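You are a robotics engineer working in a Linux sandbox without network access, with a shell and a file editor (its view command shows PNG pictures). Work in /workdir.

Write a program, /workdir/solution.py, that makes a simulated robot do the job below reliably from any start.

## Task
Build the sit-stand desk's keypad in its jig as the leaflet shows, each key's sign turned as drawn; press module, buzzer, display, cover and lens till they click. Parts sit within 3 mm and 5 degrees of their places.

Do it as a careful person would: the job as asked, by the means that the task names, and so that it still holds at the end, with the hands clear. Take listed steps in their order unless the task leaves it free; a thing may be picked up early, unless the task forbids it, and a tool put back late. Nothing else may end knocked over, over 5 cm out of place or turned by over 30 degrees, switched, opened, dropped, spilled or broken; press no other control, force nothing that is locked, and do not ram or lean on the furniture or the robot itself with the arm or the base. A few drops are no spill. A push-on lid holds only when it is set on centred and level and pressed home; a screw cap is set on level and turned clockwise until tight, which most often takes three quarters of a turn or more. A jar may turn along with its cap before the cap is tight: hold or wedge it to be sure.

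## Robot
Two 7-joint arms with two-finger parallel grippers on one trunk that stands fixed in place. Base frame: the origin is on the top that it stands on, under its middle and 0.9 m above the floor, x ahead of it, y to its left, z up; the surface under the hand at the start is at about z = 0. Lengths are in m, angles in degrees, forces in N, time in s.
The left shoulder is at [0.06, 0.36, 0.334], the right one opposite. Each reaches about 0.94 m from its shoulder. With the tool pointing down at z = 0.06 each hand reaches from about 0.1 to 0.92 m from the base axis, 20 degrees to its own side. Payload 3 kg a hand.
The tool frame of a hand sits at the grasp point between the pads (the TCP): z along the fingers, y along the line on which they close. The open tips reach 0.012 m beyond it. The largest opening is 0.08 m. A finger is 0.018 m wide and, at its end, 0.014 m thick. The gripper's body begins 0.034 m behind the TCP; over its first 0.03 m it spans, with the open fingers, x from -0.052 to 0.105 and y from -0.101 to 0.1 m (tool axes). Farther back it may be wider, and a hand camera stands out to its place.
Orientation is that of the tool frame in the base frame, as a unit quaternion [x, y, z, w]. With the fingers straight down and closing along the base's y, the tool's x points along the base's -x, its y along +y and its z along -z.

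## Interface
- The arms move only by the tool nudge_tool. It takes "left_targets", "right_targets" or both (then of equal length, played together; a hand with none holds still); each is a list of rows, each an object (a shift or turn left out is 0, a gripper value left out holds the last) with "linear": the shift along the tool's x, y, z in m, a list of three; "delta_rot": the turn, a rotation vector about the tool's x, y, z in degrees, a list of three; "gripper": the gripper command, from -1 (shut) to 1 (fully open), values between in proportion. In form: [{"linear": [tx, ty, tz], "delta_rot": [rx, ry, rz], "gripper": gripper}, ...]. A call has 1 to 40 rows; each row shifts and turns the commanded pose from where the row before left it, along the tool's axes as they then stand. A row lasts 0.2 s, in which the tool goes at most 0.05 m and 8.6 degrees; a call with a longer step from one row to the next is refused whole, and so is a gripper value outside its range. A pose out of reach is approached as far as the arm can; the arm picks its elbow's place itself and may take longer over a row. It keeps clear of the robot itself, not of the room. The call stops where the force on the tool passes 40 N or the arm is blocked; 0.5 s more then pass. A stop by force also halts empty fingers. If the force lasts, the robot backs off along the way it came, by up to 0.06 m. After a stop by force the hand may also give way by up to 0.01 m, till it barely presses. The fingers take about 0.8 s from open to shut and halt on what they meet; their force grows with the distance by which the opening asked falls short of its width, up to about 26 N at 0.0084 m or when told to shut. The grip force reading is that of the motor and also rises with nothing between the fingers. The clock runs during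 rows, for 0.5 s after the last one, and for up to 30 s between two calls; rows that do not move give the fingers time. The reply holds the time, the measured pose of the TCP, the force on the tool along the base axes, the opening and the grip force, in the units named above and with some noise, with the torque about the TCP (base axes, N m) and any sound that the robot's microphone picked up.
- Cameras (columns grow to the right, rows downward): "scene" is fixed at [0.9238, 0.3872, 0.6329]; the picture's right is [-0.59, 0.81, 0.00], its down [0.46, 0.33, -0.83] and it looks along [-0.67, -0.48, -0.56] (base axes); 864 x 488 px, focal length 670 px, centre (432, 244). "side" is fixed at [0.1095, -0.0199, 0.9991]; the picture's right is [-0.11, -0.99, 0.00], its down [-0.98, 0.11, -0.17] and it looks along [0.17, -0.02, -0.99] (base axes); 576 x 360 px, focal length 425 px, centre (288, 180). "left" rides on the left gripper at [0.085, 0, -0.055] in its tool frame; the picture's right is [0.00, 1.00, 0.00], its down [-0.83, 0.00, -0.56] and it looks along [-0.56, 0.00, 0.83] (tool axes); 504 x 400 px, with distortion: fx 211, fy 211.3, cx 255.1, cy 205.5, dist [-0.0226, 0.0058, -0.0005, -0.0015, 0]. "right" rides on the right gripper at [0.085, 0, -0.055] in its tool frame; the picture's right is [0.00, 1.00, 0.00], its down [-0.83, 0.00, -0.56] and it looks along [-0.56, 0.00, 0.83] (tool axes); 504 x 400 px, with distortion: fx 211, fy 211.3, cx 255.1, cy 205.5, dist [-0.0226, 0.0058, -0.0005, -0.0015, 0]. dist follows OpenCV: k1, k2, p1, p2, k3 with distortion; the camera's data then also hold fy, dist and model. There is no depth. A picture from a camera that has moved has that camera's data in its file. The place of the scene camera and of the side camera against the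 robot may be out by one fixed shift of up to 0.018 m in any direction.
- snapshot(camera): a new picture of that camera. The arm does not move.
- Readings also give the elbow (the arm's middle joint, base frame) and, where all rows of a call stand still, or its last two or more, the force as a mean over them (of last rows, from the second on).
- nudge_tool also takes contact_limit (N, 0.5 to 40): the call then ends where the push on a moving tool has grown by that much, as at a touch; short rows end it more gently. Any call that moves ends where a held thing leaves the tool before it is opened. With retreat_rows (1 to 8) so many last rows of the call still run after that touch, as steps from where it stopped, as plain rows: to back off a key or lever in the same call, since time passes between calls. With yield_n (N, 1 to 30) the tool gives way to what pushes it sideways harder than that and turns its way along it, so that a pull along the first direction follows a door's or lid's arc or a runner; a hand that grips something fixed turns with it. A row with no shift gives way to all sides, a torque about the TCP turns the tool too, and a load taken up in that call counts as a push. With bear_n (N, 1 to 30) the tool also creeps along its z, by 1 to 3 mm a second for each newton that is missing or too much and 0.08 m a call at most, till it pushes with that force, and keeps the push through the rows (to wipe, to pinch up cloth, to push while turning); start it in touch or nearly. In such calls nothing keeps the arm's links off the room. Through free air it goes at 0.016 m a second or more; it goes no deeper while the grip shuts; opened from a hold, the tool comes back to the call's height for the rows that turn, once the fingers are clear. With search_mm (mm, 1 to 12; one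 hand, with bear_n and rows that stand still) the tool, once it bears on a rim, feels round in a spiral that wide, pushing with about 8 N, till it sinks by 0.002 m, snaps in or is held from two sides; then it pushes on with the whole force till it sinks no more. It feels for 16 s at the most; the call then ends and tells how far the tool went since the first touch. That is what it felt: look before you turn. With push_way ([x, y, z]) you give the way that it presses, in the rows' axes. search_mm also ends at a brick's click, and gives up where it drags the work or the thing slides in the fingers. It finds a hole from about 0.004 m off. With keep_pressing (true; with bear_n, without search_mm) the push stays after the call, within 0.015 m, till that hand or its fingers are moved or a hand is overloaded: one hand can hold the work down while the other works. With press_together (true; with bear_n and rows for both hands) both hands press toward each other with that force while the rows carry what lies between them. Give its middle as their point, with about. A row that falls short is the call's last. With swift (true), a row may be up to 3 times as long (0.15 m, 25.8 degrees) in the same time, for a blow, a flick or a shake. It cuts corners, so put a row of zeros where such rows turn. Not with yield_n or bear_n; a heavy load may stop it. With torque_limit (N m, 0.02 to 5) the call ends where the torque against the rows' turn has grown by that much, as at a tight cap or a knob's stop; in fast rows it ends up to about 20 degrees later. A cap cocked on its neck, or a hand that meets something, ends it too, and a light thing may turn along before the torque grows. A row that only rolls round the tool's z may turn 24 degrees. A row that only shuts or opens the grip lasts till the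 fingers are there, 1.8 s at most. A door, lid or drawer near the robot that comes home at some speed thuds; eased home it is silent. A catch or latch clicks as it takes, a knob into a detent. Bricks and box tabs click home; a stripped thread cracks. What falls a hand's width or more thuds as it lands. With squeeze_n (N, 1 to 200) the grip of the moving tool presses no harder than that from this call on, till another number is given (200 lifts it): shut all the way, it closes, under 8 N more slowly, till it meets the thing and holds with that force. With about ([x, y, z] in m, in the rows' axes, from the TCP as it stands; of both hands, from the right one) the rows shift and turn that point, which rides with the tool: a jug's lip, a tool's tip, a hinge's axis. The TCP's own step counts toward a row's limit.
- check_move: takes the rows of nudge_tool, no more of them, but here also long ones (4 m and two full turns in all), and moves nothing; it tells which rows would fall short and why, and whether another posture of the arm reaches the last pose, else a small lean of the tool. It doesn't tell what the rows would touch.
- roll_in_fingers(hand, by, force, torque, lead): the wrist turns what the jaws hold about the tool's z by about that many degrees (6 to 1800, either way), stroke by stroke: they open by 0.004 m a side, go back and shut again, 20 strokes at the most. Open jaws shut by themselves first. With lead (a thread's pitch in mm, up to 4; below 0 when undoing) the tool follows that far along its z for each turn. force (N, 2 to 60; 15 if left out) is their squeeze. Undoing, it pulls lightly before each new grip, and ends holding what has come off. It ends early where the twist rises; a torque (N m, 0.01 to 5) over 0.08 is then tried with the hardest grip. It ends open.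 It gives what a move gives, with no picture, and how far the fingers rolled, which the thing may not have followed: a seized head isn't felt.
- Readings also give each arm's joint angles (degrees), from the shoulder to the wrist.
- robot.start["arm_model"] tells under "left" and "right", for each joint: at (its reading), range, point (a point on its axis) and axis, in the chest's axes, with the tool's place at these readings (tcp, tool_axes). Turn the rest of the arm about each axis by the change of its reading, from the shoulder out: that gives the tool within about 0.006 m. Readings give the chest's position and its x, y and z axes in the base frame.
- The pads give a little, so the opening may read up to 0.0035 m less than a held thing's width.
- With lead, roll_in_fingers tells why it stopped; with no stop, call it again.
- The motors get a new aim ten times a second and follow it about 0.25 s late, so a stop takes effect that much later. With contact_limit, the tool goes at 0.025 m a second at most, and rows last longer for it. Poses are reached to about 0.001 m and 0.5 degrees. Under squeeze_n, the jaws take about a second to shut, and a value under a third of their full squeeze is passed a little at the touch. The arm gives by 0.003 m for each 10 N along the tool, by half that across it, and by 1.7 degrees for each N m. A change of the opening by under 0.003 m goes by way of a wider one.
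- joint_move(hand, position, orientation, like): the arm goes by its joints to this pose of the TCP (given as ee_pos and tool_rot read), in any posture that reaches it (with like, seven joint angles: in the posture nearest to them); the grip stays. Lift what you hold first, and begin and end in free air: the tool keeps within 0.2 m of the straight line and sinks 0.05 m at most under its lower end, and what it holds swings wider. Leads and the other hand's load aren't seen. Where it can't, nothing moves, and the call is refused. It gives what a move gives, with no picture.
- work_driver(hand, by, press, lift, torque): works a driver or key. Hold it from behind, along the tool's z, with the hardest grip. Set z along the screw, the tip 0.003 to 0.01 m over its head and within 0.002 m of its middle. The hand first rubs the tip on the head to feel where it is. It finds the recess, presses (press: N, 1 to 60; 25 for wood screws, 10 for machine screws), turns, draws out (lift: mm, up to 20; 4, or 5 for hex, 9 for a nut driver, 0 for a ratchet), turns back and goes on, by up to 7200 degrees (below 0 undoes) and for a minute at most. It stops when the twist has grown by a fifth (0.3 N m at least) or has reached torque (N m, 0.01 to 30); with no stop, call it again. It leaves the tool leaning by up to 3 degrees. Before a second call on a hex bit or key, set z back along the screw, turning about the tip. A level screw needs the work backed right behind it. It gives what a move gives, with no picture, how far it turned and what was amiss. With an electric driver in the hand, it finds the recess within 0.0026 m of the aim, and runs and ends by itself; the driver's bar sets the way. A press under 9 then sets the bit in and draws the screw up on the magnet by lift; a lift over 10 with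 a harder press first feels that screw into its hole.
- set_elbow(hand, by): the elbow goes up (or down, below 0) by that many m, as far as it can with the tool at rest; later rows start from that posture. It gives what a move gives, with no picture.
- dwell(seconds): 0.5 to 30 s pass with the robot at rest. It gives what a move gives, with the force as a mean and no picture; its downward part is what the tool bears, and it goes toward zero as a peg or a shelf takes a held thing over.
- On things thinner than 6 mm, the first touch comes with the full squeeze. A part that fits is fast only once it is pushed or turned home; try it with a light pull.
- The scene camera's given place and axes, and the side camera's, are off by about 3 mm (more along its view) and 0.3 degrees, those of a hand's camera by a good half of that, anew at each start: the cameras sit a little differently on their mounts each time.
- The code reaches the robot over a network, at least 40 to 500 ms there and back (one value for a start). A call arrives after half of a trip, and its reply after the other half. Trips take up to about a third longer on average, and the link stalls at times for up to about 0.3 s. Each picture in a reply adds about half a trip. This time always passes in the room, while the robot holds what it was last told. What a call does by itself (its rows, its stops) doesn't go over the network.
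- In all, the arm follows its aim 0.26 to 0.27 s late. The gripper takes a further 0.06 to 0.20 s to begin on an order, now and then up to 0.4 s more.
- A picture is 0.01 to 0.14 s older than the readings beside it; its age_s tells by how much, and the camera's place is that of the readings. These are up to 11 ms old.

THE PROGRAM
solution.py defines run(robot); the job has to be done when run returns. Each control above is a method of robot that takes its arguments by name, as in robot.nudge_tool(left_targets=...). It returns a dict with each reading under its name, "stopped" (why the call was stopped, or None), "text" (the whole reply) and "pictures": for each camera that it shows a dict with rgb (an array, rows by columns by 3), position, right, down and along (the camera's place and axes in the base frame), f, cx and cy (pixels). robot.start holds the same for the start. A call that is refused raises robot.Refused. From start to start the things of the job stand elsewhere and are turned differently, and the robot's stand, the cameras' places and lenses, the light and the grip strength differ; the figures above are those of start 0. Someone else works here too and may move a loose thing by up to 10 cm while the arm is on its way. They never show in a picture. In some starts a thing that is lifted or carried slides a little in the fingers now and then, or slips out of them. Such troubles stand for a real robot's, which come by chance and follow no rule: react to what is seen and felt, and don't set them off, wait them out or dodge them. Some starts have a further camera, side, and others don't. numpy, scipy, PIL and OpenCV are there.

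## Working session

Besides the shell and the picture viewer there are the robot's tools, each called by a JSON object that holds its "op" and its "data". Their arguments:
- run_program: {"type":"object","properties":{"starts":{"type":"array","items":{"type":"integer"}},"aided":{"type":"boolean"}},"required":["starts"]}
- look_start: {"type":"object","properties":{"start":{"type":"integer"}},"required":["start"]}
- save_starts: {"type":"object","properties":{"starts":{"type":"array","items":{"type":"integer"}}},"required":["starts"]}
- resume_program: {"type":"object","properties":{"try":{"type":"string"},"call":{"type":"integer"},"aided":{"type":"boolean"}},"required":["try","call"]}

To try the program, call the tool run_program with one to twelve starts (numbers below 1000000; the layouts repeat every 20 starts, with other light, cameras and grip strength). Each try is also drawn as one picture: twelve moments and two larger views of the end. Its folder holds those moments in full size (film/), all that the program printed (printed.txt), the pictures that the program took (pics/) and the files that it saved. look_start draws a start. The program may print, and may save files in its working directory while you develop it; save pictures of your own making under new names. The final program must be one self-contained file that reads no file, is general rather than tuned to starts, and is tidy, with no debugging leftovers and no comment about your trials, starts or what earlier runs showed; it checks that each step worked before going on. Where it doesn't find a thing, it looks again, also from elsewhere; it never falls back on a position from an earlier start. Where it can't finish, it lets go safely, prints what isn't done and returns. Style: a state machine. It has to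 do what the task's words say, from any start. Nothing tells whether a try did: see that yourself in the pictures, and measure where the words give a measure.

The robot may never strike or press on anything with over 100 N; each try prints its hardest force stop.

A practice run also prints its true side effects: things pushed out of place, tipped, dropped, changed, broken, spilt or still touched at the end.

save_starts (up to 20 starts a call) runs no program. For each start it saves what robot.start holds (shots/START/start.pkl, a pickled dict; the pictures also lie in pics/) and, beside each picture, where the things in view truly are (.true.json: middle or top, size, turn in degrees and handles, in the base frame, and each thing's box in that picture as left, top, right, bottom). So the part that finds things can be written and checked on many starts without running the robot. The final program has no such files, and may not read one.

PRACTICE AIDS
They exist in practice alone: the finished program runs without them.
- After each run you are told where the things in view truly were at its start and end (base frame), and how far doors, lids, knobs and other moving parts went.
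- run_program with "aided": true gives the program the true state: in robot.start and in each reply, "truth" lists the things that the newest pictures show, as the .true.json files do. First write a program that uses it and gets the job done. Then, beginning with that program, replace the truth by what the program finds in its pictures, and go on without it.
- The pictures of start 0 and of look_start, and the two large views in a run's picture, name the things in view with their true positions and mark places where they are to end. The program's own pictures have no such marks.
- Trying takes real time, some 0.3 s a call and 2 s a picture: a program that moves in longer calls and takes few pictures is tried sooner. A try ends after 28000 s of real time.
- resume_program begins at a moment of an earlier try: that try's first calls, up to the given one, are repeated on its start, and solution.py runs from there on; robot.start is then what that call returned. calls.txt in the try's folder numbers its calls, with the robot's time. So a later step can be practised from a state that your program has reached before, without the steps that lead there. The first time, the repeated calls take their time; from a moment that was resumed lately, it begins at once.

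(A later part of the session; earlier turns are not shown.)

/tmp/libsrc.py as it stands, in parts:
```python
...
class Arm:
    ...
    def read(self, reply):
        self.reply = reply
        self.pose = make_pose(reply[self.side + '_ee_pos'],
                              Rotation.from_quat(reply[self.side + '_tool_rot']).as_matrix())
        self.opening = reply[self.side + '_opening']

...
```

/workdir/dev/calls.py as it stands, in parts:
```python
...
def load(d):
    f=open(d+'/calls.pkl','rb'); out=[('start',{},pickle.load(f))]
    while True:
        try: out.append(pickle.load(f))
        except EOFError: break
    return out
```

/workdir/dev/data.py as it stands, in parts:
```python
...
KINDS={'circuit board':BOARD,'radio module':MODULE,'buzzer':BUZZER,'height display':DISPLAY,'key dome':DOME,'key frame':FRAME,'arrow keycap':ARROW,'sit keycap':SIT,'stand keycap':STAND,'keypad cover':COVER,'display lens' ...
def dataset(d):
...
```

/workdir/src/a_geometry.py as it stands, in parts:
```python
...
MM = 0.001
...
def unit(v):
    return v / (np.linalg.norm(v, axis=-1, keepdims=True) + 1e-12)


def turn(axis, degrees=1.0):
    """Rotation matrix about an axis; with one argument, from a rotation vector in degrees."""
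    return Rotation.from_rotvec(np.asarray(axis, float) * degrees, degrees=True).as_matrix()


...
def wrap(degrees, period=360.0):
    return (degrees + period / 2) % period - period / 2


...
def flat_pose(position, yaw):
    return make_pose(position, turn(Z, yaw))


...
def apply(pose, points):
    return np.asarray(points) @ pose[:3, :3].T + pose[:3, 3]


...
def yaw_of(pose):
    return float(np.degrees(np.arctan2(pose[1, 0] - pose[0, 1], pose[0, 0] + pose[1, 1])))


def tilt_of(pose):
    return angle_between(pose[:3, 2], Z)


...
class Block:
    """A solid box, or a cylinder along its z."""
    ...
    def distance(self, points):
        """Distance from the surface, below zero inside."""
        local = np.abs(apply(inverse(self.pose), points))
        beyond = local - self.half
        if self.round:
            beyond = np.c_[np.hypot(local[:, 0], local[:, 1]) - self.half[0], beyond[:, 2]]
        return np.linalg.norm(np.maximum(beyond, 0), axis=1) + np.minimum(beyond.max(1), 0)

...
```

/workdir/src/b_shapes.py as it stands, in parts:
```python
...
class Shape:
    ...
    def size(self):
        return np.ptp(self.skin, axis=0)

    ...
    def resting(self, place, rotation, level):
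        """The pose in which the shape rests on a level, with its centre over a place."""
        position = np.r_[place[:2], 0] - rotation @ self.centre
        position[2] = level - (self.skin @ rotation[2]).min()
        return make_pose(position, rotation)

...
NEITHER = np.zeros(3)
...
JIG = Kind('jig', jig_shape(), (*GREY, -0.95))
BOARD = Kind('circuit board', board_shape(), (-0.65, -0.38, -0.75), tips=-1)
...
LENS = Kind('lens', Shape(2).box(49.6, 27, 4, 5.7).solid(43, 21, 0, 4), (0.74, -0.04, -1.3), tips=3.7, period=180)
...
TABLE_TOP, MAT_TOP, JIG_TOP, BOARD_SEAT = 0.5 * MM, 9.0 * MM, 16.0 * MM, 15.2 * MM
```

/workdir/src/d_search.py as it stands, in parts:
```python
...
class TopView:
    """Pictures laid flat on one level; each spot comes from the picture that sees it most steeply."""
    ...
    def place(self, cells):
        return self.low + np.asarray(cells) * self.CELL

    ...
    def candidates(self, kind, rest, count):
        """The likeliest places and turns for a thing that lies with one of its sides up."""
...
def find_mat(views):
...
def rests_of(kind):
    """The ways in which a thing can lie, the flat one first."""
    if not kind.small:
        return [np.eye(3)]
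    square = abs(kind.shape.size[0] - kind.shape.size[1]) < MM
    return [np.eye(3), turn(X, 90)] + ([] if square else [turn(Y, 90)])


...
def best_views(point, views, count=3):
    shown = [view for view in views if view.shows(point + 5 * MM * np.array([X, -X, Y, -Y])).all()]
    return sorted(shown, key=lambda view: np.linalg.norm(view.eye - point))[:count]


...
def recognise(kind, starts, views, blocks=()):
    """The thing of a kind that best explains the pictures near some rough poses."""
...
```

```bash
cd /workdir && cat src/d_search.py src/f_arm.py
```

```text
# ---------------------------------------------------------------- finding things in pictures

CUBE_TURNS = Rotation.create_group('O').as_matrix().round()


@dataclass(eq=False)
class Thing:
    kind: Kind
    pose: np.ndarray
    score: float = 0.0

    @property
    def centre(self):
        return apply(self.pose, self.kind.shape.centre)

    def blocks(self, grow=0.0):
        return self.kind.shape.blocks_at(self.pose, grow)


class TopView:
    """Pictures laid flat on one level; each spot comes from the picture that sees it most steeply."""
    CELL = 1.5 * MM

    def __init__(self, views, level):
        eyes = np.array([view.eye[:2] for view in views])
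        self.low = np.maximum(eyes.min(0) - 0.2, (0.06, -0.6))
        high = np.minimum(eyes.max(0) + 0.2, (0.6, 0.6))
        xs, ys = (np.arange(a, b, self.CELL) for a, b in zip(self.low, high))
        points = np.stack(np.broadcast_arrays(xs[None], ys[:, None], level), -1)
        self.rgb = np.ones(points.shape, np.float32)
        self.grain = np.zeros((*points.shape[:2], 2), np.float32)
        steepest = np.full(points.shape[:2], 0.6)
        for view in views:
            shown = cv2.erode(view.shows(points).astype(np.uint8), np.ones((3, 3)))
            steep = shown * unit(view.eye - points)[..., 2]
            rgb, better = view.colours(points).astype(np.float32), steep > steepest
            self.rgb[better], steepest[better] = rgb[better], steep[better]
            self.grain[better] = self.grain_of(rgb)[better]
        self.grain = cv2.GaussianBlur(self.grain, (0, 0), 0.7)
        self.seen = steepest > 0.6

    @staticmethod
    def grain_of(rgb):
        """Each spot's edge direction as a doubled angle, with a strength that levels off at 1."""
        tone = np.log(np.maximum(rgb, 0) + 0.1)
        slope = cv2.Sobel(tone, -1, 1, 0, scale=1 / 8) + 1j * cv2.Sobel(tone, -1, 0, 1, scale=1 / 8)
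        doubled = (slope ** 2).sum(-1)
        doubled /= np.abs(doubled) + 0.1 ** 2
        return np.stack([doubled.real, doubled.imag], -1)

    def place(self, cells):
        return self.low + np.asarray(cells) * self.CELL

    def match(self, shape, rotation):
        """For each spot, how well the shape's outline fits with its centre there."""
        points, tangents = shape.seen_from(shape.centre + rotation.T @ [0.02, 0.02, 1])
        cells = np.round((points - shape.centre) @ rotation[:2].T / self.CELL).astype(int)
        doubled = -(tangents @ rotation[:2].T @ [1, 1j]) ** 2
        reach = np.abs(cells).max(0)
        stencil = np.zeros(2 * reach[::-1] + 1, complex)
        np.add.at(stencil, tuple((cells + reach).T[::-1]), doubled / np.abs(doubled).sum())
        return sum(cv2.filter2D(self.grain[..., i], -1, part.astype(np.float32), borderType=cv2.BORDER_CONSTANT)
                   for i, part in enumerate((stencil.real, stencil.imag)))

    def candidates(self, kind, rest, count):
        """The likeliest places and turns for a thing that lies with one of its sides up."""
        size = np.abs(rest) @ kind.shape.size
        period = 180 if abs(size[0] - size[1]) > 2 * MM else 90 if kind.period else 1
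        yaws = np.arange(0, period, min(15, 0.4 / size[:2].max()))
        matches = np.array([self.match(kind.shape, turn(Z, yaw) @ rest) for yaw in yaws])
        width = int(size[:2].min() / self.CELL) | 1
        colour = cv2.blur(likeness(self.rgb, kind.colour).astype(np.float32), (width, width))
        score = matches.max(0) * np.sqrt(np.clip(colour / 0.3, 0.1, 1))
        peaks = np.argwhere((score == cv2.dilate(score, np.ones((width, width)))) & (score > 0.1))
        peaks = sorted(peaks, key=lambda cell: -score[tuple(cell)])[:count]
        return [(self.place(cell[::-1]), turn(Z, yaws[matches[:, cell[0], cell[1]].argmax()]) @ rest)
                for cell in peaks]


def find_mat(views):
    top = TopView(views, MAT_TOP)
    mask = ((likeness(top.rgb, MAT_COLOUR) > 0.4) & top.seen).astype(np.uint8)
    _, labels, stats, _ = cv2.connectedComponentsWithStats(cv2.morphologyEx(mask, cv2.MORPH_OPEN, np.ones((5, 5))))
    large = 1 + np.flatnonzero(stats[1:, cv2.CC_STAT_AREA] * top.CELL ** 2 > 0.04 ** 2)
    if not len(large):
        return None
    centre, size, yaw = cv2.minAreaRect(np.argwhere(np.isin(labels, large))[:, ::-1].astype(np.float32))
    return Block(flat_pose([*top.place(centre), 0], yaw), np.r_[(np.array(size) + 1) * top.CELL / 2, MAT_TOP])


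def find_leaflet(first, second):
    """The leaflet's stand as a block behind its printed face, from two pictures of it."""
    sift = cv2.SIFT_create(contrastThreshold=0.015)
    (spots1, marks1), (spots2, marks2) = (
        sift.detectAndCompute(cv2.cvtColor(view.rgb, cv2.COLOR_RGB2GRAY).astype(np.uint8), view.open)
        for view in (first, second))
    pairs = [a for a, b in cv2.BFMatcher().knnMatch(marks1, marks2, k=2) if a.distance < 0.85 * b.distance]
    rays1 = first.rays([spots1[pair.queryIdx].pt for pair in pairs])
    rays2 = second.rays([spots2[pair.trainIdx].pt for pair in pairs])
    across, base = np.cross(rays1, rays2), second.eye - first.eye
    lengths = (np.cross(base, rays2) * across).sum(1) / (across ** 2).sum(1)
    points = first.eye + rays1 * lengths[:, None]
    points = points[(np.abs(unit(across) @ base) < 3 * MM) & (lengths > 0) & (lengths < 0.7) & (points[:, 2] > 0.03)]
    if len(points) < 12:
        return None
    triples = points[np.random.default_rng(0).integers(len(points), size=(500, 3))]
    normals = unit(np.cross(triples[:, 1] - triples[:, 0], triples[:, 2] - triples[:, 0]))
    near = np.abs(normals @ points.T - (normals * triples[:, 0]).sum(1, keepdims=True)) < 3 * MM
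    face = points[near[(near.sum(1) * (np.abs(normals[:, 0]) > 0.5)).argmax()]]
    if len(face) < 12:
        return None
    normal = np.linalg.svd(face - face.mean(0))[2][2]
    normal *= np.sign(normal[0])
    sideways = unit(np.cross(Z, normal))
    pose = make_pose(face.mean(0), np.c_[normal, sideways, np.cross(normal, sideways)])
    span = apply(inverse(pose), face)[:, 1] / MM
    return Block.of((0, 100), (span.min() - 60, span.max() + 60), (-250, 250)).at(pose)


def rests_of(kind):
    """The ways in which a thing can lie, the flat one first."""
    if not kind.small:
        return [np.eye(3)]
    square = abs(kind.shape.size[0] - kind.shape.size[1]) < MM
    return [np.eye(3), turn(X, 90)] + ([] if square else [turn(Y, 90)])


def lookalikes(kind):
    """The turns that leave a thing's rough outline as it is, but not the thing itself."""
    found = []
    for rotation in sorted(CUBE_TURNS, key=lambda r: -np.trace(r) - 10 * r[2, 2]):
        same_outline = abs(rotation[2, 2]) == 1 and np.allclose(np.abs(rotation) @ kind.shape.size, kind.shape.size)
        is_new = all((other.T @ rotation)[2, 2] < 1 or wrap(yaw_of(other.T @ rotation), kind.period or 90)
                     for other in found)
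        if same_outline and is_new and (rotation[2, 2] > 0 or kind.small or kind is FRAME):
            found.append(rotation)
    return found


def colour_share(kind, pose, views, blocks=()):
    """From 0 to 1: how well the better half of a thing's surface shows its colour."""
    points = apply(pose, kind.body.at(np.eye(4), -min(1.2 * MM, kind.body.half.min())).skin(kind.body.half.max() / 4))
    shares = []
    for view in views:
        shown = points[view.shows(points, blocks)]
        if len(shown) > 5:
            values = np.sort(likeness(view.colours(shown), kind.colour))
            shares.append(values[len(values) // 2:].mean())
    return max(shares, default=0.0)


def best_views(point, views, count=3):
    shown = [view for view in views if view.shows(point + 5 * MM * np.array([X, -X, Y, -Y])).all()]
    return sorted(shown, key=lambda view: np.linalg.norm(view.eye - point))[:count]


def fit_best(shape, starts, views, freedom, **options):
    return max((fit_shape(shape, start, views, freedom, **options) for start in starts), key=lambda f: f.evidence)


def recognise(kind, starts, views, blocks=()):
    """The thing of a kind that best explains the pictures near some rough poses."""
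    shape = kind.shape
    tilt = 8 if kind.small else 2
    fit = fit_best(shape, starts, views, (3, 3, 2, tilt, tilt, 8), reaches=(4, 3, 2, 2, 1.5), blocks=blocks)
    fit = fit_best(shape, [shape.turned(fit.pose, rotation) for rotation in lookalikes(kind)], views,
                   (2, 2, 2, tilt, tilt, 4), reaches=(3, 2, 1.5), blocks=blocks)
    colour = colour_share(kind, fit.pose, views, blocks)
    return Thing(kind, fit.pose, fit.score * min(1.0, 0.3 + 1.4 * colour))


# ---------------------------------------------------------------- arms

DOWN = np.diag([-1.0, 1.0, -1.0])


class Trouble(Exception):
    """A step did not go as planned; the job takes it up again."""


def tool_pose(position, yaw, pitch=0.0):
    """The tool pointing down; a pitch above zero lifts the camera's side."""
    return make_pose(position, turn(Z, yaw) @ turn(Y, pitch) @ DOWN)


class Arm:
    """One arm: keeps track of its commanded pose and turns poses into rows."""

    def __init__(self, robot, side):
        self.robot, self.side = robot, side
        self.sign = 1 if side == 'left' else -1
        start = robot.start
        self.shoulder = np.array(start['chest position']) + start['arm_model'][side]['point'][0]
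        self.mount = Mount()
        self.width = FULL_OPENING
        self.read(start)
        self.aim = self.pose

    def read(self, reply):
        self.reply = reply
        self.pose = make_pose(reply[self.side + '_ee_pos'],
                              Rotation.from_quat(reply[self.side + '_tool_rot']).as_matrix())
        self.opening = reply[self.side + '_opening']

    def wrist(self, pose):
        """A pose as yaw and lean; the yaw is counted the way that the wrist can get there."""
        lean = swing(-Z, pose[:3, 2])
        yaw = yaw_of(make_pose(rotation=turn(-lean) @ pose[:3, :3] @ DOWN))
        reach = pose[:3, 3] - self.shoulder
        middle = np.degrees(np.arctan2(reach[1], reach[0])) - 45 * self.sign
        return middle + wrap(yaw - middle), lean, abs(wrap(yaw - middle))

    def course(self, start, goal):
        """Points from start to goal: a straight line, bent where it comes near the arm's own base."""
        points = np.linspace(start, goal, 41) - self.shoulder
        radii = np.hypot(points[:, 0], points[:, 1])
        points[:, :2] *= np.maximum(1, min(0.33, radii[0], radii[-1]) / radii)[:, None]
        return points + self.shoulder

    def path(self, start, goals, step, turn_step=7.5):
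        poses = []
        for goal in goals:
            (yaw0, lean0, _), (yaw1, lean1, _) = self.wrist(start), self.wrist(goal)
            if gap_between(start, goal)[1] < 30:
                yaw1 = yaw0 + wrap(yaw1 - yaw0)
            course = self.course(start[:3, 3], goal[:3, 3])
            length = 40 * np.linalg.norm(np.diff(course, axis=0), axis=1).max()
            sweep = abs(yaw1 - yaw0) + np.linalg.norm(lean1 - lean0)
            count = max(1, int(np.ceil(max(length / step, sweep / turn_step) - 1e-6)))
            for t in np.arange(1, count + 1) / count:
                rotation = turn(lean0 + t * (lean1 - lean0)) @ turn(Z, yaw0 + t * (yaw1 - yaw0)) @ DOWN
                poses.append(make_pose([np.interp(40 * t, np.arange(41), c) for c in course.T], rotation))
            start = goal
        return poses

    @staticmethod
    def rows(start, poses):
        steps = [inverse(a) @ b for a, b in zip([start] + poses, poses)]
        return [{'linear': s[:3, 3].tolist(), 'delta_rot': turn_of(s[:3, :3]).tolist()} for s in steps]

    def send(self, rows, end, **options):
        """Runs rows that should end at a pose. Tells whether they did."""
        self.read(self.robot.nudge_tool(**{self.side + '_targets': rows}, **options))
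        distance, angle = gap_between(self.pose, end)
        arrived = not self.reply['stopped'] and distance < 6 * MM and angle < 2
        self.aim = end if arrived else self.pose
        return arrived

    def move(self, *goals, step=0.04, **options):
        poses = self.path(self.aim, goals, step)
        for first in range(0, len(poses), 40):
            piece = poses[first:first + 40]
            if not self.send(self.rows(self.aim, piece), piece[-1], **options):
                return False
        return True

    def can_reach(self, *goals):
        rows = self.rows(self.aim, self.path(self.aim, goals, 0.1, 45))
        try:
            reply = self.robot.check_move(**{self.side + '_targets': rows})
        except self.robot.Refused:
            return False
        return 'short' not in reply['text']

    def set_width(self, width):
        self.width = float(np.clip(width, 0, FULL_OPENING))
        self.send([{'gripper': 2 * self.width / FULL_OPENING - 1}, {}, {}], self.aim)

    def look(self, opening=None):
        picture = self.robot.snapshot(camera=self.side)['pictures'][self.side]
        return View(picture, self.pose, self.width if opening is None else opening, self.mount)
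```

```bash
cd /workdir && for f in dev/build.sh dev/recorder.py dev/common.py dev/lib.py dev/calls.py dev/data.py dev/t7.py dev/t3.py dev/e2.py dev/e5.py; do echo "#### $f"; cat $f; done
```

```text
#### dev/build.sh
#!/bin/bash
# usage: build.sh [files after the library...]
cd /workdir; cat "$@" > solution.py; python3 -m py_compile solution.py && wc -l solution.py
#### dev/recorder.py


# ================= development only
import pickle as _pickle, traceback as _tb, time as _time
_LOG = open('log.txt', 'w', buffering=1) if not globals().get('_OFFLINE') else None
def log(*a):
    print(*[np.round(x, 4).tolist() if isinstance(x, np.ndarray) else (round(float(x), 4) if isinstance(x, float) else x) for x in a], file=_LOG)
class _Rec:
    def __init__(s, robot):
        s._r = robot; s.start = robot.start; s.Refused = robot.Refused; s._n = 0
        s._f = open('calls.pkl', 'wb'); _pickle.dump(robot.start, s._f)
    def __getattr__(s, name):
        def call(**kw):
            r = getattr(s._r, name)(**kw); s._n += 1
            _pickle.dump((name, kw, r), s._f); s._f.flush()
            lines = [l for l in r['text'].split('\n') if not l.startswith(('left_', 'right_', 'chest', 'clock', 'taken', 'left joints', 'right joints'))]
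            if lines and name != 'snapshot' and not (name == 'check_move' and 'short' not in r['text']):
                log(f'   [{s._n} {name} t={r.get("clock")}]', ' | '.join(lines)[:330])
            s.last = r
            if r.get('truth'): s.truth = r['truth']
            return r
        return call
_run = run
def run(robot):
    rec = _Rec(robot); t0 = _time.time(); c0 = _time.process_time()
    globals()['REC'] = rec
    try:
        _run(rec)
    except Exception:
        log(_tb.format_exc()); print(_tb.format_exc()[-600:])
    log('real s', round(_time.time() - t0), 'cpu s', round(_time.process_time() - c0), 'calls', rec._n)
#### dev/common.py

NAMES={'circuit board':'board','radio module':'module','buzzer':'buzzer','height display':'display','key dome':'dome','key frame':'frame','arrow keycap':'arrow','sit keycap':'sit','stand keycap':'stand','keypad cover':'cover','display lens':'lens'}
def pp(P): return ' '.join('%.2f'%v for v in np.r_[P[:3,3]*1e3,turn_of(P[:3,:3]@turn(Z,-yaw_of(P)))[:2],yaw_of(P)])
def err(arm,goal): return np.r_[np.round((arm.pose[:3,3]-goal[:3,3])*1e3,2),np.round(turn_of(arm.pose[:3,:3]@goal[:3,:3].T),2)]
#### dev/lib.py
# offline access to the program's library
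import glob as _g, pickle, sys, time
_OFFLINE=True
for _f in sorted(_g.glob('/workdir/src/[a-z]_*.py')):
    pass
_src=''.join(open(f).read() for f in sorted(_g.glob('/workdir/src/[a-z]_*.py')))
open('/tmp/libsrc.py','w').write(_src)
exec(compile(_src,'/tmp/libsrc.py','exec'))
sys.path.insert(0,'/workdir/dev')
from mont import mont, lab
NAMES={'circuit board':'board','radio module':'module','buzzer':'buzzer','height display':'display','key dome':'dome','key frame':'frame','arrow keycap':'arrow','sit keycap':'sit','stand keycap':'stand','keypad cover':'cover','display lens':'lens'}
def pp(P): return ' '.join('%.2f'%v for v in np.r_[P[:3,3]*1e3,turn_of(P[:3,:3]@turn(Z,-yaw_of(P)))[:2],yaw_of(P)])
def tool_of(r,side): return make_pose(r[side+'_ee_pos'],Rotation.from_quat(r[side+'_tool_rot']).as_matrix())
def draw(view,items,centre=None,half=45,z=5,gain=1.6,blocks=()):
    """items: list of (shape,pose). zoomed crop with the model's edge points"""
    c=view.project(np.array([items[0][1][:3,3] if centre is None else centre]))[0]
    hx,hy=(half,half) if np.isscalar(half) else half
    M=np.array([[z,0,hx*z-z*c[0]],[0,z,hy*z-z*c[1]]],float)
    im=cv2.convertScaleAbs(cv2.warpAffine(view.rgb[:,:,::-1].copy(),M,(int(2*hx*z),int(2*hy*z)),flags=cv2.INTER_CUBIC),alpha=gain)
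    for shape,pose in items:
        if shape is None: continue
        p,t=shape.seen_from(apply(inverse(pose),view.eye)); p=apply(pose,p)
        if not len(p): continue
        sh=view.shows(p,blocks)
        for (u,v),s in zip(view.project(p),sh):
            cv2.circle(im,(int(round((z*u+M[0,2]))),int(round(z*v+M[1,2]))),1,(0,0,255) if s else (255,0,0),-1)
    return im
#### dev/calls.py
import pickle
def load(d):
    f=open(d+'/calls.pkl','rb'); out=[('start',{},pickle.load(f))]
    while True:
        try: out.append(pickle.load(f))
        except EOFError: break
    return out
#### dev/data.py
exec(open('/workdir/dev/lib.py').read())
from calls import load
KINDS={'circuit board':BOARD,'radio module':MODULE,'buzzer':BUZZER,'height display':DISPLAY,'key dome':DOME,'key frame':FRAME,'arrow keycap':ARROW,'sit keycap':SIT,'stand keycap':STAND,'keypad cover':COVER,'display lens':LENS}
def dataset(d):
    c=load(d); out={'left':[], 'right':[]}; last=c[0][2]; truth={}; M={s:Mount() for s in out}
    for n,kw,r in c:
        if 'left_ee_pos' in r: last=r
        if n=='snapshot':
            s=kw['camera']; out[s].append(View(r['pictures'][s],tool_of(last,s),0.08,M[s]))
        for o in r.get('truth') or []:
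            if o.get('size'): truth[(o['name'],round(o['centre'][0],2),round(o['centre'][1],2))]=o
    truth=list(truth.values())
    b=[o for o in truth if o['name']=='circuit board'][0]['centre']
    jig=flat_pose([b[0]-0.18,b[1]-0.135,0.016],-90)
    fits={}
    for s in out:
        fits[s]=fit_shape(JIG.shape,jig,out[s][9:14],(5,5,0.1,0.1,0.1,2),reaches=(8,6,4,3,2,1.5),mount=M[s])
        M[s].balance(out[s][:9])
        for v in out[s]: v.remount()
    return out,truth,jig,fits
#### dev/t7.py
exec(open('/workdir/dev/data.py').read())
for k in KINDS.values(): print(k.name,len(lookalikes(k)),len(rests_of(k)),end='; ')
ims=[]
for st in (22,24,25,27,33,34,37):
    out,truth,jig,fits=dataset(f'runs/012_start{st}')
    print(st,[pp(inverse(jig)@f.pose)+' %.2f'%f.score for f in fits.values()],out['left'][0].mount.white.round())
    V=out['left'][:9]+out['right'][:9]
    t=time.time(); m=find_mat(V); print('  mat',pp(m.pose),(m.half*2e3).round(1),round(time.time()-t,2))
    for a,b in ((out['right'][3],out['right'][4]),(out['left'][-1],out['left'][10])):
        L=find_leaflet(a,b)
        if L is None: print('  none'); continue
        n=L.pose[:3,0]; p=L.pose[:3,3]-n*L.half[0]; y=jig[1,3]
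        print('  leaflet x0 %.1f lean %.1f yaw %.1f'%((p@n-n[1]*y)/n[0]*1e3,np.degrees(np.arcsin(n[2])),np.degrees(np.arctan2(n[1],n[0]))),L.pose[1,3].round(3),L.half[1].round(3),[(o['centre'],o['yaw']) for o in truth if 'leaflet' in o['name']])
    if st in (24,33):
        top=TopView(V,0.018); ims.append(np.clip(top.rgb[::-1,:,::-1].transpose(1,0,2)[::-1]*150,0,255).astype(np.uint8))
mont(ims,1,'v/a.png',1.5)
#### dev/t3.py
import sys; sys.path.insert(0,'dev')
from calls import load
from mont import *
c=load(sys.argv[1])
ims=[]
for i,(n,kw,r) in enumerate(c):
    if n=='snapshot':
        p=r['pictures'][kw['camera']]; ims.append(lab(p['rgb'][:,:,::-1].copy(),f"{i} {kw['camera']}"))
a,b=int(sys.argv[2]),int(sys.argv[3])
mont(ims[a:b],int(sys.argv[4]),'v/a.png',float(sys.argv[5]))
#### dev/e2.py

def best_fit(shape,P,views,freedom,blocks=(),n=4,reaches=(5,3,2,1.5)):
    rng=np.random.default_rng(1)
    fits=[fit_shape(shape,P,views,freedom,reaches,blocks)]
    for i in range(n):
        d=rng.normal(0,0.4,3)*np.array(freedom[:3])*MM
        fits.append(fit_shape(shape,shifted(P,d),views,freedom,reaches,blocks))
    return max(fits,key=lambda f:f.score)
def settle(a,goal,tol=0.35*MM,n=5,gain=0.6):
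    for it in range(n):
        e=goal[:3,3]-a.pose[:3,3]; r=turn_of(goal[:3,:3]@a.pose[:3,:3].T)
        if np.linalg.norm(e[:2])<tol and abs(e[2])<0.7*MM: break
        a.move(make_pose(a.aim[:3,3]+gain*e,turn(gain*r)@a.aim[:3,:3]))
    log('   settle',it,err(a,goal))
def cam_over(target,yaw,pitch,dist):
    T=tool_pose([0,0,0],yaw,pitch); along=T[:3,:3]@np.array([-0.56,0,0.83])
    return shifted(T,target-along*dist-T[:3,:3]@CAMERA_AT)
def travel(a,goal,z=0.12):
    z=max(z,goal[2,3])
    up=shifted(a.aim,[0,0,max(0,z-a.aim[2,3])])
    assert a.move(up,shifted(goal,[0,0,z-goal[2,3]]),goal),'travel'
def park(a):
    travel(a,tool_pose([0.33,0.52*a.sign,0.3],0),0.3)
def calibrate(a,jig):
    vs=[]
    for yaw,pitch,d,off in ((0,25,0.16,0),(0,0,0.13,0),(90,25,0.15,0.03),(90,0,0.13,-0.03),(180,0,0.13,0),(180,25,0.15,0)):
        yaw=yaw*-a.sign
        g=cam_over(apply(jig,[off,0,0]),yaw,pitch,d)
        travel(a,g,0.07); vs.append(a.look())
    f=fit_shape(SHAPES['jig'],jig,vs,(5,5,2,0.2,0.2,2),reaches=(8,6,4,3,2,1.5),mount=a.mount)
    log('jig',a.side,pp(f.pose),f.score,a.mount*[1e3,1e3,1e3,1,1,1,1e2])
    return f.pose
# kind: (width, grasp yaw in part frame, tip height over the part's bottom)
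GRASP={'board':(50,0,-1.0),'module':(12,0,3.8),'buzzer':(12,0,3.8),'display':(46,90,4),'dome':(16,0,3),'frame':(46,0,3.5),'arrow':(21.6,0,8),'sit':(21.6,0,8),'stand':(21.6,0,8),'cover':(58,0,5),'lens':(27,0,3.7)}
def pick(a,kind,P,flip):
    w,gy,tz=GRASP[kind]
    yaw=yaw_of(P)+gy+flip
    G=tool_pose(P[:3,3]+[0,0,tz*MM+TIP],yaw)
    travel(a,cam_over(P[:3,3],yaw,25,0.14)); v1=a.look()
    a.set_width((w+14)*MM)
    a.move(shifted(G,[0,0,0.035])); v2=a.look()
    f=best_fit(SHAPES[kind],P,[v1,v2],(3,3,1,0.3,0.3,4)); P=f.pose
    log(kind,'fit',pp(P),f.score)
    yaw=yaw if kind in('dome','buzzer') else yaw_of(P)+gy+flip
    G=tool_pose(P[:3,3]+[0,0,tz*MM+TIP],yaw)
    a.move(shifted(G,[0,0,0.01]),G,step=0.01); settle(a,G)
    before=a.pose
    a.set_width(0); log('  opening',a.opening*1e3,a.reply[a.side+'_force'],err(a,before)); a.width=w*MM
    H=inverse(a.pose)@P
    v=a.look(); f=best_fit(SHAPES[kind],a.pose@H,[v],(0.7,1,0.3,1,1,2),n=2); log('  inhand pred',pp(inverse(DOWN4)@inverse(H)),'|',pp(a.pose@H),'fit',pp(f.pose),f.score)
    H[1,3]=(inverse(a.pose)@f.pose)[1,3]
    a.move(shifted(a.aim,[0,0,0.01]),step=0.005); a.move(shifted(a.aim,[0,0,0.06]))
    v=a.look(); f=best_fit(SHAPES[kind],a.pose@H,[v],(0.7,1,0.3,1,1,2),n=2); log('  lifted',pp(a.pose@H),'fit',pp(f.pose),f.score,'opening',a.opening*1e3)
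    return H
DOWN4=make_pose(rotation=DOWN)
def bear(a,n,rows=8,**kw):
    r=a.robot.nudge_tool(**{a.side+'_targets':[{}]*rows},bear_n=n,**kw); a.read(r); a.aim=a.pose
def run(robot):
    L,R=Arm(robot,'left'),Arm(robot,'right')
    truth=[o for o in robot.start['truth'] if o['name'] in NAMES]
    parts=[(NAMES[o['name']],flat_pose([*o['centre'][:2],o['foot_top_z'][0]+0.001],o['yaw'])) for o in truth]
    for a in (L,R):
        p=a.pose[:3,3]; a.move(tool_pose([p[0],p[1],0.35],0),tool_pose([0.38,p[1],0.35],0),tool_pose([0.33,0.52*a.sign,0.3],0))
    b=[P for k,P in parts if k=='board'][0]
    jig=calibrate(R,flat_pose([b[0,3]-0.18,b[1,3]-0.135,0.016],-90))
    a=R
    board=shifted(jig,[0,0,-1.6*MM])
    steps=[('board',(0,0),0,0,0),('module',MODULE_AT,1.6,0,1),('buzzer',BUZZER_AT,1.6,0,1),('display',DISPLAY_AT,1.6,0,1),('dome',(KEYS_X[0],0),1.6,0,0),('dome',(KEYS_X[1],0),1.6,0,0),('frame',FRAME_AT,1.6,0,0),('arrow',(KEYS_X[0],0),5,0,0),('sit',(KEYS_X[2],0),5,0,0),('cover',(0,0),2,0,1),('lens',DISPLAY_AT,12,0,1)]
    placed=[]
    for kind,at,z,yaw,click in steps:
        i=max((i for i,(k,P) in enumerate(parts) if k==kind),key=lambda i:-abs(parts[i][1][1,3])); P=parts.pop(i)[1]
        if kind in('dome','buzzer'): P=flat_pose(P[:3,3],-90)
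        if kind in('module','frame','lens') and abs(wrap(yaw_of(P)+90))>90: P=P@flat_pose([0,0,0],180)
        w,gy,tz=GRASP[kind]
        flip=min((0,180),key=lambda f:max(a.wrist(tool_pose(P[:3,3],yaw_of(P)+gy+f))[2],a.wrist(tool_pose(board[:3,3],-90+gy+f))[2]))
        H=pick(a,kind,P,flip)
        rel=flat_pose(np.array([*at,z])*MM,yaw)
        T=board@rel@inverse(H)
        travel(a,shifted(T,[0,0,0.03])); v=a.look()
        held=SHAPES[kind].blocks_at(a.pose@H,1*MM)
        f=best_fit(SHAPES[kind],a.pose@H,[v],(0.7,1,0.3,1,1,2),n=2); log('  hover inhand',pp(a.pose@H),'fit',pp(f.pose),f.score)
        for k2,P2 in placed[1:]: held+=SHAPES[k2].blocks_at(P2,1*MM)
        ref=fit_shape(SHAPES['jig'],jig,[v],(2,2,0.5,0.2,0.2,0.5),blocks=held); log('  hover jig',pp(ref.pose),ref.score,ref.count)
        if kind in('module','buzzer','display','dome','frame'):
            ref=fit_shape(SHAPES['board'],board,[v],(2,2,0.5,0.2,0.2,0.5),blocks=held); log('  hover board',pp(ref.pose),ref.score,ref.count)
            T=ref.pose@rel@inverse(H)
        T=tool_pose(T[:3,3],yaw_of(T@DOWN4))
        top={'board':15,'frame':14,'arrow':10,'sit':10,'cover':14}.get(kind,5)*MM
        a.move(shifted(T,[0,0,top])); settle(a,shifted(T,[0,0,top])); a.look()
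        a.move(shifted(a.aim,[0,0,-top-0.004]),step=0.002,contact_limit=3); log('  contact',err(a,T),a.reply[a.side+'_force']); a.look()
        bear(a,6); log('  bear6',err(a,T),a.reply[a.side+'_force'])
        if err(a,T)[2]>1.2 and kind in('module','buzzer','display','dome'):
            bear(a,10,search_mm=3); log('  search',err(a,T),a.reply[a.side+'_force'])
        if click:
            bear(a,20); log('  bear20',err(a,T),a.reply[a.side+'_force'])
        v=a.look()
        a.send([{'gripper':2*(w+6)*MM/FULL_OPENING-1},{},{}],a.aim); a.width=(w+6)*MM
        a.move(shifted(a.aim,[0,0,0.04])); v2=a.look()
        a.move(cam_over((board@rel)[:3,3],yaw_of(T@DOWN4),25,0.14)); v3=a.look()
        f=best_fit(SHAPES[kind],board@rel,[v2,v3],(1.5,1.5,3,1,1,2),n=8); log('  RESULT',kind,pp(inverse(board)@f.pose),f.score)
        placed.append((kind,f.pose))
        if kind=='board': board=f.pose
    travel(a,cam_over(jig[:3,3],0,25,0.16)); a.look()
    park(a)
#### dev/e5.py

def best_fit(shape,P,views,freedom,blocks=(),n=4,reaches=(5,3,2,1.5)):
    rng=np.random.default_rng(1)
    fits=[fit_shape(shape,P,views,freedom,reaches,blocks)]
    for i in range(n):
        d=rng.normal(0,0.4,3)*np.array(freedom[:3])*MM
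        fits.append(fit_shape(shape,shifted(P,d),views,freedom,reaches,blocks))
    return max(fits,key=lambda f:f.score)
def settle(a,goal,tol=0.35*MM,n=5,gain=0.6):
    for it in range(n):
        e=goal[:3,3]-a.pose[:3,3]; r=turn_of(goal[:3,:3]@a.pose[:3,:3].T)
        if np.linalg.norm(e[:2])<tol and abs(e[2])<0.7*MM: break
        a.move(make_pose(a.aim[:3,3]+gain*e,turn(gain*r)@a.aim[:3,:3]))
    log('   settle',it,err(a,goal))
def cam_over(target,yaw,pitch,dist):
    T=tool_pose([0,0,0],yaw,pitch); along=T[:3,:3]@np.array([-0.56,0,0.83])
    return shifted(T,target-along*dist-T[:3,:3]@CAMERA_AT)
def travel(a,goal,z=0.12):
    z=max(z,goal[2,3])
    up=shifted(a.aim,[0,0,max(0,z-a.aim[2,3])])
    assert a.move(up,shifted(goal,[0,0,z-goal[2,3]]),goal),'travel'
def park(a):
    travel(a,tool_pose([0.30,0.62*a.sign,0.2],0),0.15)
def calibrate(a,jig):
    vs=[]
    for yaw,pitch,d,off in ((0,25,0.16,0),(0,0,0.13,0),(90,25,0.15,0.03),(90,0,0.13,-0.03),(180,0,0.13,0),(180,25,0.15,0)):
        yaw=yaw*-a.sign
        g=cam_over(apply(jig,[off,0,0]),yaw,pitch,d)
        travel(a,g,0.07); vs.append(a.look())
    f=fit_shape(SHAPES['jig'],jig,vs,(5,5,2,0.2,0.2,2),reaches=(8,6,4,3,2,1.5),mount=a.mount)
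    log('jig',a.side,pp(f.pose),f.score,a.mount*[1e3,1e3,1e3,1,1,1,1e2])
    return f.pose

def run(robot):
    L,R=Arm(robot,'left'),Arm(robot,'right')
    for a in (L,R):
        p=a.pose[:3,3]; a.move(tool_pose([p[0],p[1],0.35],0),tool_pose([0.38,p[1],0.35],0),tool_pose([0.30,0.62*a.sign,0.2],0))
    b=[o for o in robot.start['truth'] if o['name']=='circuit board']
    for a in (R,L):
        first=True
        for x,y in [(0.33,0.38),(0.41,0.30),(0.41,0.19),(0.41,0.08),(0.41,-0.03),(0.23,-0.03),(0.23,0.08),(0.23,0.19),(0.25,0.29)][::1]:
            for dx in (0,0.03,0.06,0.09):
                g=cam_over(np.array([x+dx,y*a.sign,0.0]),-90*a.sign,34,0.21)
                if a.can_reach(g): break
            if dx: log(a.side,x,y,dx)
            if first: travel(a,g,0.2); first=False
            else: a.move(g)
            a.look()
            b=b or [o for o in REC.truth if o['name']=='circuit board']
        c=b[0]['centre']
        jig=flat_pose([c[0]-0.18,c[1]-0.135,0.016],-90)
        vs=[]
        for yaw,pitch,d,off in ((0,30,0.16,0),(0,-10,0.15,0),(180,0,0.13,0),(90,30,0.16,0.0),(90,0,0.13,-0.03)):
            g=cam_over(apply(jig,[off,0,0]),-yaw*a.sign,pitch,d)
            if not a.can_reach(g): log('skip',yaw,pitch); continue
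            travel(a,g,0.07); vs.append(a.look())
        f=fit_shape(SHAPES['jig'],jig,vs,(5,5,2,0.2,0.2,2),reaches=(8,6,4,3,2,1.5),mount=a.mount)
        log('jig',a.side,pp(f.pose),f.score,a.mount*[1e3,1e3,1e3,1,1,1,1e2])
        a.set_width(0)
        T=tool_pose(apply(f.pose,[-0.05,0.023,TIP]),-90*a.sign)
        a.move(shifted(T,[0,0,0.03]),shifted(T,[0,0,0.005])); a.move(shifted(T,[0,0,-0.004]),step=0.001,contact_limit=2)
        e1=err(a,T)[2]; f1=a.reply[a.side+'_force'][2]
        r=robot.nudge_tool(**{a.side+'_targets':[{}]*6},bear_n=3); a.read(r); a.aim=a.pose
        log('touch',e1,f1,err(a,T)[2],a.reply[a.side+'_mean force'],a.pose[2,3]-TIP)
        a.move(shifted(T,[0,0,0.05])); a.set_width(0.08)
        if a is L:
            travel(a,tool_pose([jig[0,3]+0.24,jig[1,3],0.17],0,-15),0.12); a.look()
        park(a)
```

View /workdir/start0/pics/000_scene.png

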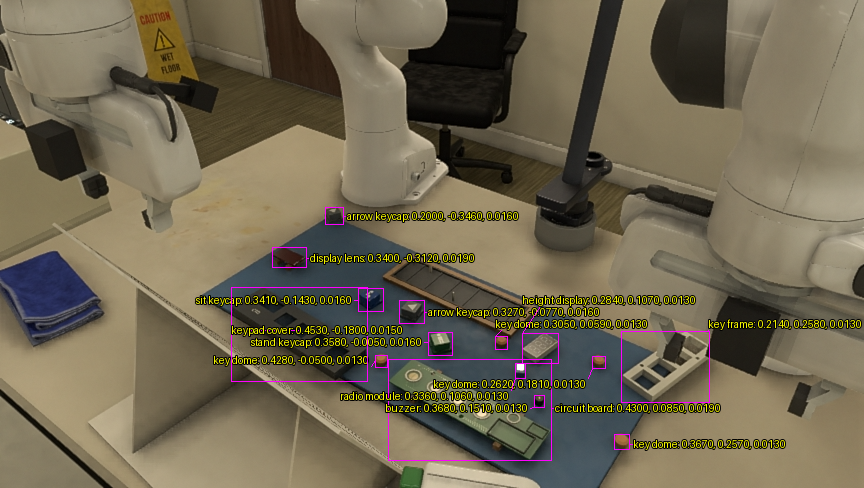

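```bash
cd /workdir && cat > /tmp/q.py <<'E'
exec(open('/workdir/dev/data.py').read())
out,truth,jig,fits=dataset('runs/012_start24')
for o in truth: print({k:v for k,v in o.items() if k!='box'})
c=load('runs/012_start24')
print([ (n,list(r.get('pictures',{}))) for n,kw,r in c[:8]])
print(c[1][2]['text'])
print(c[1][2].keys())
E
python3 /tmp/q.py; ls shots/0 shots/0/pics
```

```text
{'name': 'circuit board', 'centre': [0.43, 0.185, 0.019], 'size': [0.202, 0.05, 0.005], 'yaw': -90.0, 'tilt': 0, 'foot_top_z': [0.016, 0.021]}
{'name': 'key dome', 'centre': [0.485, 0.055, 0.005], 'size': [0.016, 0.016, 0.01], 'yaw': 66.0, 'tilt': 0, 'foot_top_z': [0.0, 0.01]}
{'name': 'key dome', 'centre': [0.328, 0.373, 0.008], 'size': [0.016, 0.016, 0.01], 'yaw': 175.0, 'tilt': 90, 'foot_top_z': [-0.002, 0.017]}
{'name': 'key dome', 'centre': [0.311, 0.316, 0.013], 'size': [0.016, 0.016, 0.01], 'yaw': 12.0, 'tilt': 0, 'foot_top_z': [0.008, 0.018]}
{'name': 'key dome', 'centre': [0.199, 0.191, 0.013], 'size': [0.016, 0.016, 0.01], 'yaw': 62.0, 'tilt': 0, 'foot_top_z': [0.008, 0.018]}
{'name': 'key frame', 'centre': [0.339, 0.051, 0.013], 'size': [0.135, 0.046, 0.011], 'yaw': 113.0, 'tilt': 0, 'foot_top_z': [0.008, 0.019]}
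{'name': 'arrow keycap', 'centre': [0.277, -0.365, 0.008], 'size': [0.026, 0.026, 0.016], 'yaw': -51.0, 'tilt': 0, 'foot_top_z': [0.0, 0.017]}
{'name': 'arrow keycap', 'centre': [0.358, -0.072, 0.016], 'size': [0.026, 0.026, 0.016], 'yaw': -56.0, 'tilt': 0, 'foot_top_z': [0.008, 0.025]}
{'name': 'sit keycap', 'centre': [0.332, -0.144, 0.016], 'size': [0.026, 0.026, 0.016], 'yaw': -178.0, 'tilt': 0, 'foot_top_z': [0.008, 0.025]}
{'name': 'stand keycap', 'centre': [0.27, -0.274, 0.013], 'size': [0.026, 0.026, 0.016], 'yaw': -121.0, 'tilt': 15, 'foot_top_z': [0.0, 0.025]}
{'name': 'radio module', 'centre': [0.309, 0.175, 0.013], 'size': [0.018, 0.012, 0.01], 'yaw': -16.0, 'tilt': 0, 'foot_top_z': [0.008, 0.018]}
{'name': 'buzzer', 'centre': [0.494, 0.127, 0.005], 'size': [0.012, 0.012, 0.01], 'yaw': -168.0, 'tilt': 180, 'foot_top_z': [0.0, 0.01]}
{'name': 'height display', 'centre': [0.372, 0.369, 0.011], 'size': [0.046, 0.024, 0.01], 'yaw': -94.0, 'tilt': 15, 'foot_top_z': [0.0, 0.022]}
{'name': 'keypad cover', 'centre': [0.443, -0.096, 0.015], 'size': [0.21, 0.058, 0.014], 'yaw': 89.0, 'tilt': 0, 'foot_top_z': [0.008, 0.022]}
{'name': 'display lens', 'centre': [0.34, -0.212, 0.019], 'size': [0.05, 0.027, 0.006], 'yaw': -90.0, 'tilt': 0, 'foot_top_z': [0.016, 0.022]}
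{'name': 'blue assembly board', 'centre': [0.335, 0.05, 0.008], 'size': [0.62, 0.28, 0.016], 'yaw': -90.0, 'tilt': 0, 'foot_top_z': [0.0, 0.016]}
{'name': 'keypad shell', 'centre': [0.25, 0.05, 0.017], 'size': [0.21, 0.058, 0.018], 'yaw': -90.0, 'tilt': 0, 'foot_top_z': [0.008, 0.027]}
{'name': 'keypad leaflet', 'centre': [0.624, 0.075, 0.133], 'size': [0.42, 0.193, 0.265], 'yaw': -92.0, 'tilt': 0, 'foot_top_z': [0.0, 0.265]}
[('start', ['scene', 'right', 'left', 'side']), ('nudge_tool', []), ('nudge_tool', []), ('check_move', []), ('check_move', []), ('nudge_tool', []), ('snapshot', ['right']), ('check_move', [])]
clock: 4.1
left_ee_pos: [0.2997, 0.6198, 0.2021]
left_tool_rot: [0.001, 1.0, -0.003, 0.0]
left_force: [0.1, 0.8, 1.0]
left_moment: [-0.05, -0.01, 0.02]
left_opening: 0.08
left_finger_force: 0.0
left_joint angles: [-19.7, -24.1, -30.9, 162.2, -18.5, 40.5, -34.1]
left_elbow: [-0.0148, 0.3794, 0.6502]
right_ee_pos: [0.4704, -0.1185, 0.2606]
right_tool_rot: [0.0, 1.0, 0.0, 0.0]
right_force: [-0.2, -0.1, -0.8]
right_moment: [-0.01, -0.03, 0.04]
right_opening: 0.0803
right_finger_force: 0.1
right_joint angles: [25.3, -6.9, 5.2, 137.9, 0.8, 49.0, 29.9]
right_elbow: [0.0949, -0.3358, 0.6583]
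left joints allow a turn about the tool's z of: [200.0, -210.0]
chest position: [0.0, -0.0, 0.334]
chest axes: [[1.0, 0.0, 0.0], [0.0, 1.0, 0.0], [0.0, 0.0, 1.0]]
dict_keys(['stopped', 'text', 'clock', 'left_ee_pos', 'left_tool_rot', 'left_force', 'left_moment', 'left_opening', 'left_finger_force', 'left_joint angles', 'left_elbow', 'right_ee_pos', 'right_tool_rot', 'right_force', 'right_moment', 'right_opening', 'right_finger_force', 'right_joint angles', 'right_elbow', "left joints allow a turn about the tool's z of", 'chest position', 'chest axes', 'truth', 'pictures'])
shots/0:
pics
start.pkl

shots/0/pics:
000_left.json
000_left.png
000_left.true.json
000_right.json
000_right.png
000_right.true.json
000_scene.json
000_scene.png
000_scene.true.json
000_side.json
000_side.png
000_side.true.json
```

```bash
cd /workdir && python3 - <<'E'
s=open('src/d_search.py').read()
s=s.replace("""        self.low = np.maximum(eyes.min(0) - 0.2, (0.06, -0.6))""","""        self.level = level
        self.low = np.maximum(eyes.min(0) - 0.2, (0.06, -0.6))""")
s=s.replace("""        steepest = np.full(points.shape[:2], 0.6)
""","""        self.eyes = np.zeros(points.shape) + Z
        steepest = np.full(points.shape[:2], 0.6)
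""")
s=s.replace("""            self.rgb[better], steepest[better] = rgb[better], steep[better]
""","""            self.rgb[better], self.eyes[better], steepest[better] = rgb[better], view.eye, steep[better]
""")
s=s.replace('''        """The likeliest places and turns for a thing that lies with one of its sides up."""''','''        """The likeliest sightings (eye, point, rotation) of a thing that lies with one of its sides up."""''')
s=s.replace("""        return [(self.place(cell[::-1]), turn(Z, yaws[matches[:, cell[0], cell[1]].argmax()]) @ rest)
                for cell in peaks]""","""        return [(self.eyes[row, column], np.r_[self.place((column, row)), self.level],
                 turn(Z, yaws[matches[:, row, column].argmax()]) @ rest) for row, column in peaks]""")
s=s.replace("lengths = (np.cross(base, rays2) * across).sum(1) / (across ** 2).sum(1)","lengths = (np.cross(base, rays2) * across).sum(1) / ((across ** 2).sum(1) + 1e-12)")
s=s.replace("return Block(flat_pose([*top.place(centre), 0], yaw), np.r_[(np.array(size) + 1) * top.CELL / 2, MAT_TOP])",
 "return Block(flat_pose([*top.place(centre), MAT_TOP - 1], yaw), np.r_[(np.array(size) + 1) * top.CELL / 2, 1])")
open('src/d_search.py','w').write(s)
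E
cat > src/e_bench.py <<'E'


# ---------------------------------------------------------------- the work place

class Bench:
    """What is known of the work place."""

    def __init__(self):
        self.mat = self.leaflet = self.jig = None
        self.loose = []

    def beyond_mat(self, place):
        """How far a place lies outside the mat's outline, and the direction away from the mat."""
        distances = self.mat.distance(np.r_[place[:2], -1] + MM * np.array([NEITHER, X, Y]))
        return distances[0], unit(np.r_[distances[1:] - distances[0], 0])

    def restings(self, kind, eye, point, rotation):
        """The poses in which a thing may rest whose top is seen from an eye toward a point."""
        beyond, outward = self.beyond_mat(point)
        radius = kind.shape.size.max() / 2 + 4 * MM
        supports = []
        if beyond < radius:
            supports += [(MAT_TOP, rotation)] + [(MAT_TOP + RISER, rotation)] * (kind in (BOARD, LENS))
        if beyond > -radius:
            supports.append((TABLE_TOP, rotation))
        if abs(beyond) < radius:
            slopes = (12, 24) if kind.small else (4, 9)
            supports += [(TABLE_TOP, turn(np.cross(Z, outward), slope) @ rotation) for slope in slopes]
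        poses = []
        for level, rotation in supports:
            top = apply(kind.shape.resting(point, rotation, level), kind.shape.centre)[2] * 2 - level
            poses.append(kind.shape.resting(eye + (point - eye) * (eye[2] - top) / (eye[2] - point[2]), rotation, level))
        return poses
E
sed -i 's/^TABLE_TOP, MAT_TOP, JIG_TOP, BOARD_SEAT = .*/&\nRISER = 8 * MM/' src/b_shapes.py
cat > dev/t8.py <<'E'
exec(open('/workdir/dev/data.py').read())
for st in map(int,sys.argv[1:]):
    out,truth,jig,fits=dataset(f'runs/012_start{st}')
    V=out['left'][:9]+out['right'][:9]
    B=Bench(); B.mat=find_mat(V); t0=time.time(); top=TopView(V,0.017)
    print('start',st)
    for name,k in [('keypad shell',JIG)]+list(KINDS.items()):
        t=time.time(); T=[o for o in truth if o['name']==name]; res=[]
        for ri,rest in enumerate(rests_of(k)):
            for ci,(eye,pt,rot) in enumerate(top.candidates(k,rest,len(T)+3)):
                vs=best_views(pt,V)
                if not vs: continue
                th=recognise(k,B.restings(k,eye,pt,rot),vs)
                d=min(np.linalg.norm(th.centre-o['centre']) for o in T)
                o=min(T,key=lambda o:np.linalg.norm(th.centre-o['centre']))
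                res.append((th.score,f"{'*' if d<0.008 else ''}{th.score:.2f}(r{ri}c{ci}"+(f" d{d*1e3:.1f} t{tilt_of(th.pose):.0f}/{o['tilt']} y{wrap(yaw_of(th.pose)-o['yaw'],k.period or 1):.0f})" if d<0.008 else ')')))
        print('  %-14s %.1fs'%(name,time.time()-t),' '.join(r for _,r in sorted(res)[::-1][:len(T)+3]))
    print(time.time()-t0)
E
python3 dev/t8.py 24 33
```

```text
start 24
  keypad shell   2.9s *0.93(r0c0 d0.8 t0/0 y0) 0.40(r0c1) 0.35(r0c2) 0.23(r0c3)
  circuit board  2.4s 0.65(r0c0) 0.60(r0c2) 0.52(r0c1) 0.27(r0c3)
  radio module   0.8s 0.45(r1c0) 0.42(r0c3) 0.36(r1c1) 0.36(r2c3)
  buzzer         0.3s *0.73(r0c0 d0.7 t168/180 y0) *0.50(r1c2 d2.2 t87/180 y0) 0.44(r0c3) 0.40(r1c3)
  height display 1.5s 0.54(r0c1) 0.46(r0c0) 0.41(r2c1) 0.39(r1c0)
  key dome       0.8s *0.80(r0c2 d0.8 t1/0 y0) *0.72(r0c0 d1.1 t2/0 y-0) *0.69(r0c1 d1.7 t2/0 y0) 0.69(r1c3) 0.60(r1c2) 0.59(r1c6) *0.55(r0c3 d1.3 t9/90 y0)
  key frame      1.5s *0.88(r0c0 d1.4 t0/0 y-0) 0.63(r0c1) 0.57(r0c2) 0.43(r0c3)
  arrow keycap   1.6s *0.73(r0c1 d1.3 t0/0 y0) 0.56(r0c4) 0.40(r0c2) 0.34(r0c0) 0.33(r0c3)
  sit keycap     1.4s *0.35(r0c1 d4.8 t7/0 y180) 0.34(r0c2) 0.33(r0c0) 0.29(r0c3)
  stand keycap   1.4s *0.65(r0c0 d0.6 t16/15 y1) 0.40(r1c0) 0.38(r0c3) 0.37(r0c1)
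  keypad cover   2.9s *0.75(r0c0 d1.2 t1/0 y0) 0.47(r0c1) 0.46(r0c2) 0.40(r0c3)
  display lens   1.8s *0.66(r0c0 d0.4 t1/0 y-0) 0.28(r2c0) 0.23(r0c1) 0.18(r1c0)
20.36943554878235
start 33
  keypad shell   2.8s *0.94(r0c0 d1.0 t0/0 y0) 0.43(r0c1) 0.37(r0c2) 0.11(r0c3)
  circuit board  2.4s 0.80(r0c0) 0.62(r0c1) 0.55(r0c2) 0.30(r0c3)
  radio module   0.9s *0.53(r1c2 d3.7 t90/0 y0) *0.53(r0c2 d2.6 t8/0 y1) 0.42(r1c1) 0.38(r1c3)
  buzzer         0.3s *0.81(r0c0 d1.6 t0/0 y0) *0.58(r1c1 d0.7 t95/0 y-0) 0.41(r0c1) 0.37(r1c2)
  height display 1.6s *0.66(r0c1 d0.8 t1/0 y0) 0.44(r0c3) 0.43(r0c2) 0.39(r1c0)
  key dome       0.7s *0.80(r0c1 d1.5 t2/0 y-0) *0.79(r0c0 d1.6 t2/0 y0) *0.77(r0c3 d0.3 t173/180 y-0) *0.74(r0c2 d0.7 t173/180 y-0) 0.71(r1c2) 0.70(r1c4) 0.70(r1c0)
  key frame      1.5s *0.86(r0c0 d1.5 t0/0 y-0) 0.61(r0c2) 0.57(r0c1) 0.40(r0c3)
  arrow keycap   1.4s *0.71(r0c4 d2.1 t1/0 y1) 0.50(r0c2) 0.49(r0c1) 0.46(r0c0) 0.44(r1c3)
  sit keycap     1.2s *0.65(r0c0 d1.0 t3/0 y1) 0.37(r0c1) *0.36(r1c1 d5.0 t88/0 y-1) 0.31(r0c2)
  stand keycap   1.3s *0.70(r0c0 d1.0 t1/0 y0) 0.40(r1c3) *0.35(r1c0 d7.1 t95/0 y-85) 0.35(r0c3)
  keypad cover   2.6s 0.56(r0c2) 0.53(r0c3) 0.51(r0c0) 0.18(r0c1)
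  display lens   1.6s *0.72(r0c0 d0.6 t2/0 y-1) *0.43(r1c1 d5.1 t99/0 y-1) 0.21(r2c0) 0.18(r2c1)
19.114704608917236
```

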